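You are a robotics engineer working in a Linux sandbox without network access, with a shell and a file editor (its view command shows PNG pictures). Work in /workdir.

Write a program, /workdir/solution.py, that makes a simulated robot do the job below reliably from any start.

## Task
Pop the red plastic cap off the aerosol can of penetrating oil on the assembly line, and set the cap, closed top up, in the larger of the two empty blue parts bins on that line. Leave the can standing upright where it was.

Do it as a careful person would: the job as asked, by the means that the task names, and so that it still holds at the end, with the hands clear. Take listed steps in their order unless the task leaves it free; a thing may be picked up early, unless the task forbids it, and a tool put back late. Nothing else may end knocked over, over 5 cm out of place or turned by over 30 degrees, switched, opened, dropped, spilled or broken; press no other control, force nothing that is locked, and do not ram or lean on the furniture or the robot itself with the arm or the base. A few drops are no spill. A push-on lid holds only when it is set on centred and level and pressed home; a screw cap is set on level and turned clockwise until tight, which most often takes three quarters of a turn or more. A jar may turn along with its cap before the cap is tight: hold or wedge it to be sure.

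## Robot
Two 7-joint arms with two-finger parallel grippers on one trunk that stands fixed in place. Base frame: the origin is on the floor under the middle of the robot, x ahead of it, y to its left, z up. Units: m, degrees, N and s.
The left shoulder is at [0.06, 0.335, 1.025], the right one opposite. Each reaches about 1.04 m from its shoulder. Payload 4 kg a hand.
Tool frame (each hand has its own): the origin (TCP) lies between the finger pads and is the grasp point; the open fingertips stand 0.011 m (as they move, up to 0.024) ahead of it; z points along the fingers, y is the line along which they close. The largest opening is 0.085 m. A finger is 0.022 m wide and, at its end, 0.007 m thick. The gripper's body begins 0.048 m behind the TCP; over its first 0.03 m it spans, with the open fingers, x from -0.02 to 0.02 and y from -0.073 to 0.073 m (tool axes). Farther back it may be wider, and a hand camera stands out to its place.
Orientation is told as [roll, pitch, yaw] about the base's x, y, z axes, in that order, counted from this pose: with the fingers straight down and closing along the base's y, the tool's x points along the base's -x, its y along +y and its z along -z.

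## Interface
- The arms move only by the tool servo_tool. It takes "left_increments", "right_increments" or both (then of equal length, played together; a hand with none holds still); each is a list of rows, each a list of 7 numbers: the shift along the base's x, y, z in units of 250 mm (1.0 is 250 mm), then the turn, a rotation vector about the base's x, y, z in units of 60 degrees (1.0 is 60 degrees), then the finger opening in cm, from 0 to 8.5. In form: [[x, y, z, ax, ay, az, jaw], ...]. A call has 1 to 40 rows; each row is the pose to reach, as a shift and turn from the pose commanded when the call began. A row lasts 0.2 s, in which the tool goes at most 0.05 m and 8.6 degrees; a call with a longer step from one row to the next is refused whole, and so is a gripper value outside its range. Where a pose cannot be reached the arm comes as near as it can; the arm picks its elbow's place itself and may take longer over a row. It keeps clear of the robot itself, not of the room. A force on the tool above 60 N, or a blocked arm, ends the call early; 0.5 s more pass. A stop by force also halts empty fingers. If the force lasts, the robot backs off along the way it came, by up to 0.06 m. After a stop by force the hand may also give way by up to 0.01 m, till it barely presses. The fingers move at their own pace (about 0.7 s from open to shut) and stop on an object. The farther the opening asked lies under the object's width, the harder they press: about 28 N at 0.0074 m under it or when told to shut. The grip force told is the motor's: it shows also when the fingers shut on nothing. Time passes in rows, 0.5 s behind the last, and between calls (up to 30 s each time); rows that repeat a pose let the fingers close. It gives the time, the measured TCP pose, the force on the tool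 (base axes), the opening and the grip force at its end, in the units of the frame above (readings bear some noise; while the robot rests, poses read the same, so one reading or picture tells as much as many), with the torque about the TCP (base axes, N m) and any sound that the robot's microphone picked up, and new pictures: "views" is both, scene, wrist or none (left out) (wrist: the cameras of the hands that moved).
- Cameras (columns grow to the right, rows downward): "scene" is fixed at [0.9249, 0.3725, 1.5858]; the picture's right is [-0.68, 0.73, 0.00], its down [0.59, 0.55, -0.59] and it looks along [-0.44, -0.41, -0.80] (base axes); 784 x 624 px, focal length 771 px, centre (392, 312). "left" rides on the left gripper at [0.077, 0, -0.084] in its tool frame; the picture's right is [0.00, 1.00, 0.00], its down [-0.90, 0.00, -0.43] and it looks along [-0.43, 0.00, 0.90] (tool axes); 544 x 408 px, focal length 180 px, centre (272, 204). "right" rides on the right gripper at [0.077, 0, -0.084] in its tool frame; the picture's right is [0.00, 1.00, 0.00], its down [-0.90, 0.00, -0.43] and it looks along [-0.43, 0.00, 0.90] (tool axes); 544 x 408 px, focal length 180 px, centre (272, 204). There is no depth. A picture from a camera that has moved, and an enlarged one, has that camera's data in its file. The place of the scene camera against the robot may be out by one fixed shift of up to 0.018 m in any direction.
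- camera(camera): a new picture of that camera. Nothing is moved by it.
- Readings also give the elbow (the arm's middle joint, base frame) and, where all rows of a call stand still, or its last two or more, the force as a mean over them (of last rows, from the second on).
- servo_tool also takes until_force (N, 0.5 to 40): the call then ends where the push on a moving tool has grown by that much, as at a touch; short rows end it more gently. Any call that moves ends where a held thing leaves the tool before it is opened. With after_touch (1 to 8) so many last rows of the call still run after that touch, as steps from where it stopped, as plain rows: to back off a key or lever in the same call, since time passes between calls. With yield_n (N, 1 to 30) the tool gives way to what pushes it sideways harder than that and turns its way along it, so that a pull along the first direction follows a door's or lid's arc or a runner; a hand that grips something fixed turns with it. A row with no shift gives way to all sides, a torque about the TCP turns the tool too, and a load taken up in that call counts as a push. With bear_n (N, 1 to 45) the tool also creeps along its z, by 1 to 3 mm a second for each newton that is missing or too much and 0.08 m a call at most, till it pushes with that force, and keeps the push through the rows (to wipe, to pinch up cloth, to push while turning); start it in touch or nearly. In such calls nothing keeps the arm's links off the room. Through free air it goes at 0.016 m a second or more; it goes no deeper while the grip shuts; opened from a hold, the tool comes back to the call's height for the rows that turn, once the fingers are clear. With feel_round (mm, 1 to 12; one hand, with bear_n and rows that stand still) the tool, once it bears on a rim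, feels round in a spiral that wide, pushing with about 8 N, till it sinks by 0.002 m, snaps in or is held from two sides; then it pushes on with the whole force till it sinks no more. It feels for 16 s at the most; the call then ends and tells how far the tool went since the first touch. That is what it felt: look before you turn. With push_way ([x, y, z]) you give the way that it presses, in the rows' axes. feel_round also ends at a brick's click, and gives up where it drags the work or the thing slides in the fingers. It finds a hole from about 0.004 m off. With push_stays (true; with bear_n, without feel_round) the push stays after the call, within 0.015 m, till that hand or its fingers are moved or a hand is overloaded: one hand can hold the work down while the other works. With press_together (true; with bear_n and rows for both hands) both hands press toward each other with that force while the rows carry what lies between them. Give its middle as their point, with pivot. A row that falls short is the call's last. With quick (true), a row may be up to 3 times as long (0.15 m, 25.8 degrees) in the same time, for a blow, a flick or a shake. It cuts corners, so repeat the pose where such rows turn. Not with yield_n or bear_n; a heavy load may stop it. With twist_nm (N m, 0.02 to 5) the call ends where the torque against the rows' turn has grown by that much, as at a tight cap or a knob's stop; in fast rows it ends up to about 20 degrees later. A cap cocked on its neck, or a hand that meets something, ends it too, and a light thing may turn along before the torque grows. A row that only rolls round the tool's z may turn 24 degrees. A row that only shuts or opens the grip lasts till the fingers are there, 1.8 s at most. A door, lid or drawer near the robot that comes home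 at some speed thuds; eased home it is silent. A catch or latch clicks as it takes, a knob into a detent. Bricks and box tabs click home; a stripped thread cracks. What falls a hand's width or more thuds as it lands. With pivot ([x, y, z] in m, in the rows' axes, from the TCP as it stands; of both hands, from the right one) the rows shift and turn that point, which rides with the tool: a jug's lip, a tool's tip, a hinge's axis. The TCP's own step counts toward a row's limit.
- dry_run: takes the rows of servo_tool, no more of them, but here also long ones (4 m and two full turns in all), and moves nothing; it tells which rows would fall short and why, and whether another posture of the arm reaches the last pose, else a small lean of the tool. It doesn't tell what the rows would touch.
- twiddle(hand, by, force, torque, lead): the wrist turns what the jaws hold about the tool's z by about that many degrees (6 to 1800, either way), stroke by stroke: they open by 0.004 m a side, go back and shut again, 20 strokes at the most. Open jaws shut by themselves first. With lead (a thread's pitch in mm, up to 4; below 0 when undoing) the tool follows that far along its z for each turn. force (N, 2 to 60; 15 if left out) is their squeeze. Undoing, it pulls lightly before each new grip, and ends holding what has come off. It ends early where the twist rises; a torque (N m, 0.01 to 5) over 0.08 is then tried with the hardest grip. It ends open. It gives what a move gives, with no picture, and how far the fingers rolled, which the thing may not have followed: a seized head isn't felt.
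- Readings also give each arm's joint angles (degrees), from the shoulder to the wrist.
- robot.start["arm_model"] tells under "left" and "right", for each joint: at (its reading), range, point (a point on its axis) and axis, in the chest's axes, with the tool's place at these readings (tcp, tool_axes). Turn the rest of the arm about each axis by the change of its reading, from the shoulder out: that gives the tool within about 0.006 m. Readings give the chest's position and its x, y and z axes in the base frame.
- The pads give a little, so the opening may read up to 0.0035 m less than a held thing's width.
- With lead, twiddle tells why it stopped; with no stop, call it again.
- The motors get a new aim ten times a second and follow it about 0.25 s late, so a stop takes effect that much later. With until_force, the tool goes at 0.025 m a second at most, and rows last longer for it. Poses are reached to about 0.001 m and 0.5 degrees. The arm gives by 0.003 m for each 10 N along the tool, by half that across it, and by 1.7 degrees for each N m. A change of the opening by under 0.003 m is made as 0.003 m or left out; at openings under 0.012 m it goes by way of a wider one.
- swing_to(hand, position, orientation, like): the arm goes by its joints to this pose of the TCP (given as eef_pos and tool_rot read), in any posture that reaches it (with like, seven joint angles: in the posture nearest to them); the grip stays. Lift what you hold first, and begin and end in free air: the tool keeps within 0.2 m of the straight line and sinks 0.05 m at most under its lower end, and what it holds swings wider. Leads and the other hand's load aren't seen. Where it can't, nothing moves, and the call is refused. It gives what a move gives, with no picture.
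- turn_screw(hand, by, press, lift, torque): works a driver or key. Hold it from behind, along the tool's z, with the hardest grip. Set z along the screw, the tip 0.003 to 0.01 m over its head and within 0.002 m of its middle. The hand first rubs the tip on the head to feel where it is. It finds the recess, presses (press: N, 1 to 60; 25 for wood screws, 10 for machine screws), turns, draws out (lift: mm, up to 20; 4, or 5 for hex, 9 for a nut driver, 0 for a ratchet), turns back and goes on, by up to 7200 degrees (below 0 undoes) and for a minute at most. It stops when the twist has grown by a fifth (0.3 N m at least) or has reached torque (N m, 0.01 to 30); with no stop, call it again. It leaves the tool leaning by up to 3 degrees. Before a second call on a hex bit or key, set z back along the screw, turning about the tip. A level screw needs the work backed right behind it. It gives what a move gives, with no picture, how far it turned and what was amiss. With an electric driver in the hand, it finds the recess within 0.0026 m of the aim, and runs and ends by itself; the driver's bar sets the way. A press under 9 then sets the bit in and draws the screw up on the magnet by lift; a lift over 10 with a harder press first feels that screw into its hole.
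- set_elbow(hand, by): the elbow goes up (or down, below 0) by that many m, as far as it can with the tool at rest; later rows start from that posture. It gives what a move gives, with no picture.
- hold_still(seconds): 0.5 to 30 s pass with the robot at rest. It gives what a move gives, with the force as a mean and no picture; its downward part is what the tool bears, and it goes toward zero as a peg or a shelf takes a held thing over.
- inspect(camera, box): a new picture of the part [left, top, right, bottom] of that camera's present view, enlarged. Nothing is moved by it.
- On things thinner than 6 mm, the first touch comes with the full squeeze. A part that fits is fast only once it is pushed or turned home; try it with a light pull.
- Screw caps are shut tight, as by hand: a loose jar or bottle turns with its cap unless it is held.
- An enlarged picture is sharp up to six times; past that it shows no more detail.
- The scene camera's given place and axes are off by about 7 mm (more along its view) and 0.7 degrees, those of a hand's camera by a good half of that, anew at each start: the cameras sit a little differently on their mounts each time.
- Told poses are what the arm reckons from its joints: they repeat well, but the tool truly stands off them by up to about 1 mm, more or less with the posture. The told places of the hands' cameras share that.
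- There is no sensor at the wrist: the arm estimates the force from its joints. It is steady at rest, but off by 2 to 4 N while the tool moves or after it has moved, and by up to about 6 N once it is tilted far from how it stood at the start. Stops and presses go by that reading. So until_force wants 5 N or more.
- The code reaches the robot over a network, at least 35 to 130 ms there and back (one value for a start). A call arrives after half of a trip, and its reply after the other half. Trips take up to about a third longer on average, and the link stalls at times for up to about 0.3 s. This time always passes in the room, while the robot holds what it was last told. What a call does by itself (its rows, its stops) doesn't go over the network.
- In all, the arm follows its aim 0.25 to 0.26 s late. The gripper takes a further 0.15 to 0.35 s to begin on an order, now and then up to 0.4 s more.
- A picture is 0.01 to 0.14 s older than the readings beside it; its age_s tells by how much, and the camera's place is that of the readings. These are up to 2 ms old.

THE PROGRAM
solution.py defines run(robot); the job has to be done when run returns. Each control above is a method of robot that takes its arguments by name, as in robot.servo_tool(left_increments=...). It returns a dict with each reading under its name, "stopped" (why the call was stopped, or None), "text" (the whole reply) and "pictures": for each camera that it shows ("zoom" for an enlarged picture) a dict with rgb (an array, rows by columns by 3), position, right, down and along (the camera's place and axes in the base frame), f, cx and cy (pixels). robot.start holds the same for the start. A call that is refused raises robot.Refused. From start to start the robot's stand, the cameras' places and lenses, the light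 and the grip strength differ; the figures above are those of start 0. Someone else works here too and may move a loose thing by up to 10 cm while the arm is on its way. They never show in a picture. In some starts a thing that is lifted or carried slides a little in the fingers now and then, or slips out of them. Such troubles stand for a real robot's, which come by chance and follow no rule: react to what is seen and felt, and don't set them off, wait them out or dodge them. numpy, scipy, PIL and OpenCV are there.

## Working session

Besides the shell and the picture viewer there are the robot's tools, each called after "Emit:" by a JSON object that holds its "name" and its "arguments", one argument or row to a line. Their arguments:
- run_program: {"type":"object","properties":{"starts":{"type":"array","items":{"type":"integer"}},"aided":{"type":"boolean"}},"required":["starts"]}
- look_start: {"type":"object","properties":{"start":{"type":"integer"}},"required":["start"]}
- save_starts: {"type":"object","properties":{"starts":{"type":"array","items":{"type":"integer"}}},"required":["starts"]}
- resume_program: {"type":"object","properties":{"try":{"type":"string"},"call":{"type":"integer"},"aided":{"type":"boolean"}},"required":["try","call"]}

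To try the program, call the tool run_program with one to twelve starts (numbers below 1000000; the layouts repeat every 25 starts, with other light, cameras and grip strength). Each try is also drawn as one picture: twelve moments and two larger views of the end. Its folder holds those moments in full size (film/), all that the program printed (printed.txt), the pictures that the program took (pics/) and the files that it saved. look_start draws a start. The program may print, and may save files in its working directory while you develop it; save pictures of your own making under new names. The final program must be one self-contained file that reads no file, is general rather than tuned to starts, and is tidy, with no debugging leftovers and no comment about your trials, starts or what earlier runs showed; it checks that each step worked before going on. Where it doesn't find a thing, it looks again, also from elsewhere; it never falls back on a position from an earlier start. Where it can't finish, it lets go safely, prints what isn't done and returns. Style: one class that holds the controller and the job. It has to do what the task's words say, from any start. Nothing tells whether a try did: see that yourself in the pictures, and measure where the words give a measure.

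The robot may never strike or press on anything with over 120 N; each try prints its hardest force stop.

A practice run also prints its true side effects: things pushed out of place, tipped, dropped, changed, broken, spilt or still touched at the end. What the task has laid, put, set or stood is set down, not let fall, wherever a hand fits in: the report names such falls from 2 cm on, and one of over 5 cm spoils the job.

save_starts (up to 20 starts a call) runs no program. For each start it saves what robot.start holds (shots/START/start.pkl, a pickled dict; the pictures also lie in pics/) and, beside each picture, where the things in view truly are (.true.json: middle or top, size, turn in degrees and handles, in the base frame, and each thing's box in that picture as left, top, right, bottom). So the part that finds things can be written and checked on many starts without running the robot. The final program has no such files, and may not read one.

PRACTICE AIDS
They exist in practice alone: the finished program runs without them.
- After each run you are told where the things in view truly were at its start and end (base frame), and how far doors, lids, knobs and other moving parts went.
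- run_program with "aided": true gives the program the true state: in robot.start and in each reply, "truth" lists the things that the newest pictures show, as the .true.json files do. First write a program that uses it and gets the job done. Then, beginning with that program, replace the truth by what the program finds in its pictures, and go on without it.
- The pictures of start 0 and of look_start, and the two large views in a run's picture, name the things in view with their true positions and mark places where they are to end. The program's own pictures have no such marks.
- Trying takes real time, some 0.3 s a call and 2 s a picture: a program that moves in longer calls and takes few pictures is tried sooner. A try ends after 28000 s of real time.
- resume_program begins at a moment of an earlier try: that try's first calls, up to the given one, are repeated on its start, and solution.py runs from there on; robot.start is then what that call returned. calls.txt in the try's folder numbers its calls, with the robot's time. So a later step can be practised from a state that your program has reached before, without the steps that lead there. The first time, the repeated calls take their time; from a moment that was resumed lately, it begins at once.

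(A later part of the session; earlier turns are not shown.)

Emit:
{"name": "run_program", "arguments": {
  "starts": [339,340,341,342,343,344,345,346,347,348,349,350]
}}

```text
start 339: the program ran to its end; ended at 75 s after 47 calls; force stops 0; side effects: none; picture: runs/053_start339/film.png
truly, at the start (base frame, m): penetrating oil can middle [0.94, 0.09, 0.861], turned 0.0 degrees
truly, at the end (base frame, m): penetrating oil can middle [0.941, 0.092, 0.861], turned 1.0 degrees; parts bin middle [1.0, 0.409, 0.817], turned 0.0 degrees; lid middle [0.999, 0.407, 0.806], turned 21.0 degrees; pump body middle [1.218, 0.321, 0.907], turned -93.0 degrees; pump body middle [1.214, 0.571, 0.907], turned -93.0 degrees; assembly line stop button middle [0.665, -0.49, 0.765], slid to 0.0 (shut 0.0, open 0.01)
truly, parts that move: assembly line stop button slides from 0 (shut) to 10 (open) mm: 0 at the start, 0 to 0 on the way, 0 at the end
Done: the cap stands closed top up in the larger bin, and the can where it was.

start 340: the program ran to its end; ended at 75 s after 48 calls; force stops 0; side effects: none; picture: runs/053_start340/film.png
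truly, at the start (base frame, m): penetrating oil can middle [0.89, 0.09, 0.861], turned 0.0 degrees
truly, at the end (base frame, m): penetrating oil can middle [0.893, 0.09, 0.861], turned -1.0 degrees; parts bin middle [0.95, 0.409, 0.817], turned 0.0 degrees; lid middle [0.947, 0.409, 0.806], turned 20.0 degrees; pump body middle [1.168, 0.321, 0.907], turned -93.0 degrees; pump body middle [1.164, 0.571, 0.907], turned -93.0 degrees; assembly line stop button middle [0.615, -0.49, 0.765], slid to 0.0 (shut 0.0, open 0.01)
truly, parts that move: assembly line stop button slides from 0 (shut) to 10 (open) mm: 0 at the start, 0 to 0 on the way, 0 at the end
Done: the cap stands closed top up in the larger bin, and the can where it was.

start 341: the program ran to its end; ended at 74 s after 47 calls; force stops 0; side effects: none; picture: runs/053_start341/film.png
truly, at the start (base frame, m): penetrating oil can middle [0.94, 0.09, 0.861], turned 0.0 degrees
truly, at the end (base frame, m): penetrating oil can middle [0.941, 0.092, 0.861], turned 0.0 degrees; parts bin middle [1.0, 0.409, 0.817], turned 0.0 degrees; lid middle [0.998, 0.408, 0.806], turned 19.0 degrees; pump body middle [1.218, 0.321, 0.907], turned -93.0 degrees; pump body middle [1.214, 0.571, 0.907], turned -93.0 degrees; assembly line stop button middle [0.665, -0.49, 0.765], slid to 0.0 (shut 0.0, open 0.01)
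truly, parts that move: marking machine head slides from -7 (shut) to 22 (open) mm: 0 at the start, 0 to 0 on the way, 0 at the end; assembly line stop button slides from 0 (shut) to 10 (open) mm: 0 at the start, 0 to 0 on the way, 0 at the end
Done: the cap stands closed top up in the larger bin, and the can where it was.

start 342: the program ran to its end; ended at 74 s after 49 calls; force stops 0; side effects: none; picture: runs/053_start342/film.png
truly, at the start (base frame, m): penetrating oil can middle [0.89, 0.09, 0.861], turned 0.0 degrees
truly, at the end (base frame, m): penetrating oil can middle [0.891, 0.091, 0.861], turned -1.0 degrees; parts bin middle [0.95, 0.409, 0.817], turned 0.0 degrees; lid middle [0.944, 0.408, 0.806], turned 17.0 degrees; pump body middle [1.168, 0.321, 0.907], turned -93.0 degrees; pump body middle [1.164, 0.571, 0.907], turned -93.0 degrees; assembly line stop button middle [0.615, -0.49, 0.765], slid to 0.0 (shut 0.0, open 0.01)
truly, parts that move: assembly line stop button slides from 0 (shut) to 10 (open) mm: 0 at the start, 0 to 0 on the way, 0 at the end
Done: the cap stands closed top up in the larger bin, and the can where it was.

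start 343: the program ran to its end; ended at 75 s after 46 calls; force stops 0; side effects: none; picture: runs/053_start343/film.png
truly, at the start (base frame, m): penetrating oil can middle [0.94, 0.09, 0.861], turned 0.0 degrees
truly, at the end (base frame, m): penetrating oil can middle [0.943, 0.09, 0.861], turned 0.0 degrees; parts bin middle [1.0, 0.409, 0.817], turned 0.0 degrees; lid middle [1.0, 0.409, 0.806], turned 19.0 degrees; pump body middle [1.218, 0.321, 0.907], turned -93.0 degrees; pump body middle [1.214, 0.571, 0.907], turned -93.0 degrees; assembly line stop button middle [0.665, -0.49, 0.765], slid to 0.0 (shut 0.0, open 0.01)
truly, parts that move: marking machine head slides from -7 (shut) to 22 (open) mm: 0 at the start, 0 to 0 on the way, 0 at the end; assembly line stop button slides from 0 (shut) to 10 (open) mm: 0 at the start, 0 to 0 on the way, 0 at the end
Done: the cap stands closed top up in the larger bin, and the can where it was.

start 344: the program ran to its end; ended at 77 s after 48 calls; force stops 0; side effects: none; picture: runs/053_start344/film.png
truly, at the start (base frame, m): penetrating oil can middle [0.89, 0.09, 0.861], turned 0.0 degrees
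truly, at the end (base frame, m): penetrating oil can middle [0.892, 0.092, 0.861], turned 0.0 degrees; parts bin middle [0.95, 0.409, 0.817], turned 0.0 degrees; lid middle [0.945, 0.407, 0.806], turned 16.0 degrees; pump body middle [1.168, 0.321, 0.907], turned -93.0 degrees; pump body middle [1.164, 0.571, 0.907], turned -93.0 degrees; assembly line stop button middle [0.615, -0.49, 0.765], slid to 0.0 (shut 0.0, open 0.01)
truly, parts that move: assembly line stop button slides from 0 (shut) to 10 (open) mm: 0 at the start, 0 to 0 on the way, 0 at the end
Done: the cap stands closed top up in the larger bin, and the can where it was.

start 345: the program ran to its end; ended at 72 s after 46 calls; force stops 0; side effects: none; picture: runs/053_start345/film.png
truly, at the start (base frame, m): penetrating oil can middle [0.94, 0.09, 0.861], turned 0.0 degrees; marking machine head middle [0.515, 0.699, 0.972], slid to 0.0 (shut -0.007, open 0.022); name plate middle [0.29, 0.565, 0.791], turned 0.0 degrees
truly, at the end (base frame, m): penetrating oil can middle [0.942, 0.091, 0.861], turned 0.0 degrees; parts bin middle [1.0, 0.409, 0.817], turned 0.0 degrees; lid middle [0.997, 0.407, 0.806], turned 21.0 degrees; pump body middle [1.218, 0.321, 0.907], turned -93.0 degrees; pump body middle [1.214, 0.571, 0.907], turned -93.0 degrees; assembly line stop button middle [0.665, -0.49, 0.765], slid to 0.0 (shut 0.0, open 0.01)
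truly, parts that move: marking machine head slides from -7 (shut) to 22 (open) mm: 0 at the start, 0 to 0 on the way, 0 at the end; assembly line stop button slides from 0 (shut) to 10 (open) mm: 0 at the start, 0 to 0 on the way, 0 at the end
Done: the cap stands closed top up in the larger bin, and the can where it was.

start 346: the program ran to its end; ended at 75 s after 46 calls; force stops 0; side effects: none; picture: runs/053_start346/film.png
truly, at the start (base frame, m): penetrating oil can middle [0.89, 0.09, 0.861], turned 0.0 degrees
truly, at the end (base frame, m): penetrating oil can middle [0.892, 0.09, 0.861], turned -1.0 degrees; parts bin middle [0.95, 0.409, 0.817], turned 0.0 degrees; lid middle [0.948, 0.408, 0.806], turned 20.0 degrees; pump body middle [1.168, 0.321, 0.907], turned -93.0 degrees; pump body middle [1.164, 0.571, 0.907], turned -93.0 degrees; assembly line stop button middle [0.615, -0.49, 0.765], slid to 0.0 (shut 0.0, open 0.01)
truly, parts that move: assembly line stop button slides from 0 (shut) to 10 (open) mm: 0 at the start, 0 to 0 on the way, 0 at the end
Done: the cap stands closed top up in the larger bin, and the can where it was.

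start 347: the program ran to its end; ended at 71 s after 46 calls; force stops 0; side effects: none; picture: runs/053_start347/film.png
truly, at the start (base frame, m): penetrating oil can middle [0.89, 0.09, 0.861], turned 0.0 degrees
truly, at the end (base frame, m): penetrating oil can middle [0.892, 0.09, 0.861], turned 0.0 degrees; parts bin middle [0.95, 0.409, 0.817], turned 0.0 degrees; lid middle [0.949, 0.408, 0.806], turned 21.0 degrees; pump body middle [1.168, 0.321, 0.907], turned -93.0 degrees; pump body middle [1.164, 0.571, 0.907], turned -93.0 degrees
truly, parts that move: assembly line stop button slides from 0 (shut) to 10 (open) mm: 0 at the start, 0 to 0 on the way, 0 at the end
Done: the cap stands closed top up in the larger bin, and the can where it was.

start 348: the program ran to its end; ended at 72 s after 46 calls; force stops 0; side effects: none; picture: runs/053_start348/film.png
truly, at the start (base frame, m): penetrating oil can middle [0.89, 0.09, 0.861], turned 0.0 degrees
truly, at the end (base frame, m): penetrating oil can middle [0.893, 0.09, 0.861], turned -1.0 degrees; parts bin middle [0.95, 0.409, 0.817], turned 0.0 degrees; lid middle [0.945, 0.408, 0.806], turned 20.0 degrees; pump body middle [1.168, 0.321, 0.907], turned -93.0 degrees; pump body middle [1.164, 0.571, 0.907], turned -93.0 degrees
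truly, parts that move: assembly line stop button slides from 0 (shut) to 10 (open) mm: 0 at the start, 0 to 0 on the way, 0 at the end
Done: the cap stands closed top up in the larger bin, and the can where it was.

start 349: the program ran to its end; ended at 75 s after 46 calls; force stops 0; side effects: none; picture: runs/053_start349/film.png
truly, at the start (base frame, m): penetrating oil can middle [0.89, 0.09, 0.861], turned 0.0 degrees
truly, at the end (base frame, m): penetrating oil can middle [0.892, 0.091, 0.861], turned 0.0 degrees; parts bin middle [0.95, 0.409, 0.817], turned 0.0 degrees; lid middle [0.949, 0.408, 0.806], turned 18.0 degrees; pump body middle [1.168, 0.321, 0.907], turned -93.0 degrees; pump body middle [1.164, 0.571, 0.907], turned -93.0 degrees; assembly line stop button middle [0.615, -0.49, 0.765], slid to 0.0 (shut 0.0, open 0.01)
truly, parts that move: assembly line stop button slides from 0 (shut) to 10 (open) mm: 0 at the start, 0 to 0 on the way, 0 at the end
Done: the cap stands closed top up in the larger bin, and the can where it was.

start 350: the program ran to its end; ended at 71 s after 45 calls; force stops 0; side effects: none; picture: runs/053_start350/film.png
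truly, at the start (base frame, m): penetrating oil can middle [0.84, 0.09, 0.861], turned 0.0 degrees
truly, at the end (base frame, m): penetrating oil can middle [0.842, 0.09, 0.861], turned -1.0 degrees; parts bin middle [0.9, 0.409, 0.817], turned 0.0 degrees; lid middle [0.9, 0.408, 0.806], turned 22.0 degrees; pump body middle [1.118, 0.321, 0.907], turned -93.0 degrees; pump body middle [1.114, 0.571, 0.907], turned -93.0 degrees; parts bin middle [0.965, -0.145, 0.81], turned 0.0 degrees; assembly line stop button middle [0.565, -0.49, 0.765], slid to 0.0 (shut 0.0, open 0.01)
truly, parts that move: assembly line stop button slides from 0 (shut) to 10 (open) mm: 0 at the start, 0 to 0 on the way, 0 at the end
Done: the cap stands closed top up in the larger bin, and the can where it was.
```

View /workdir/runs/053_start350/film.png

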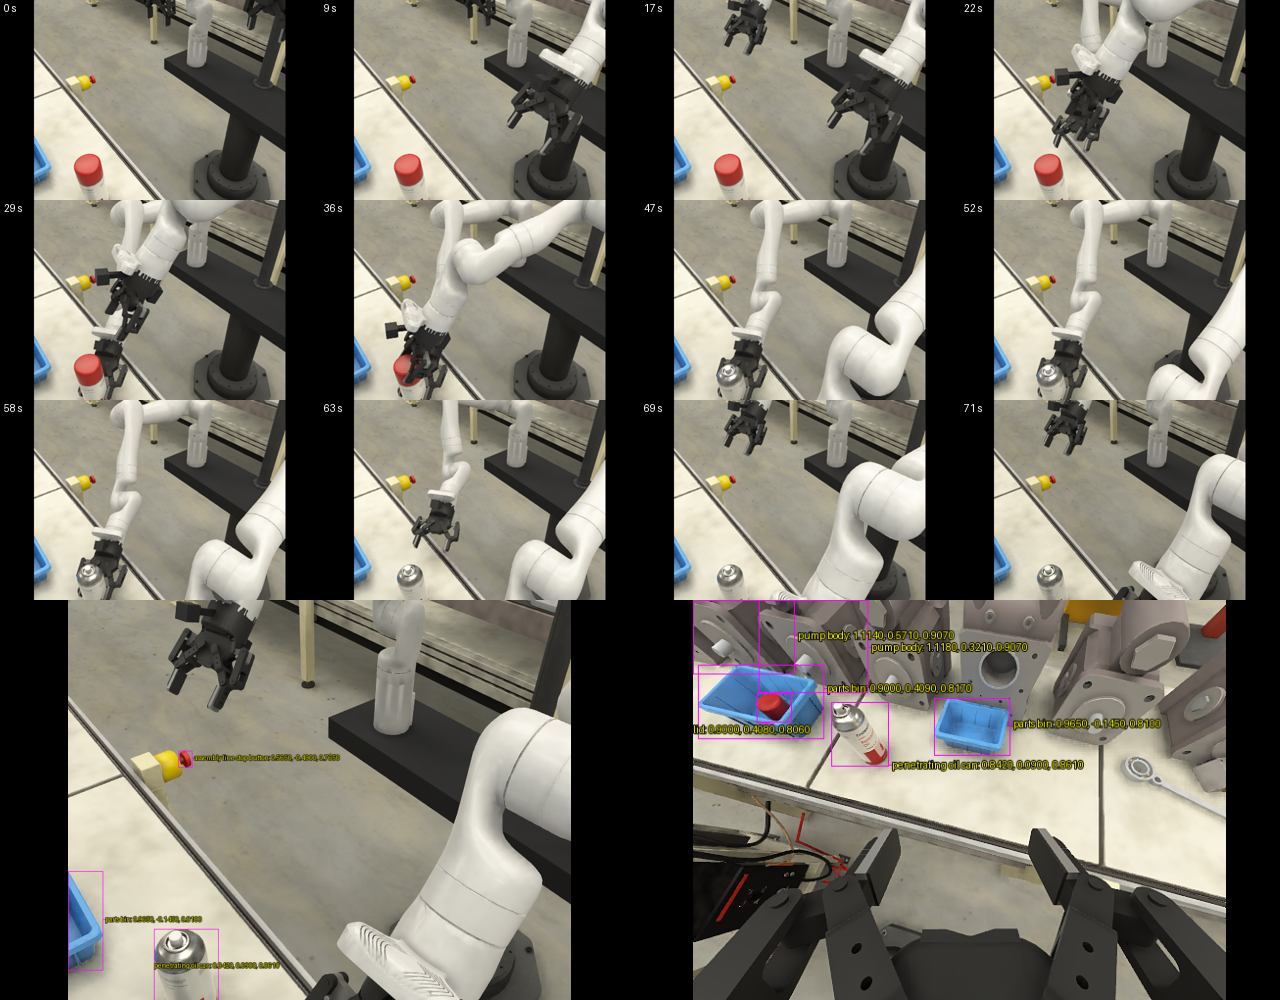

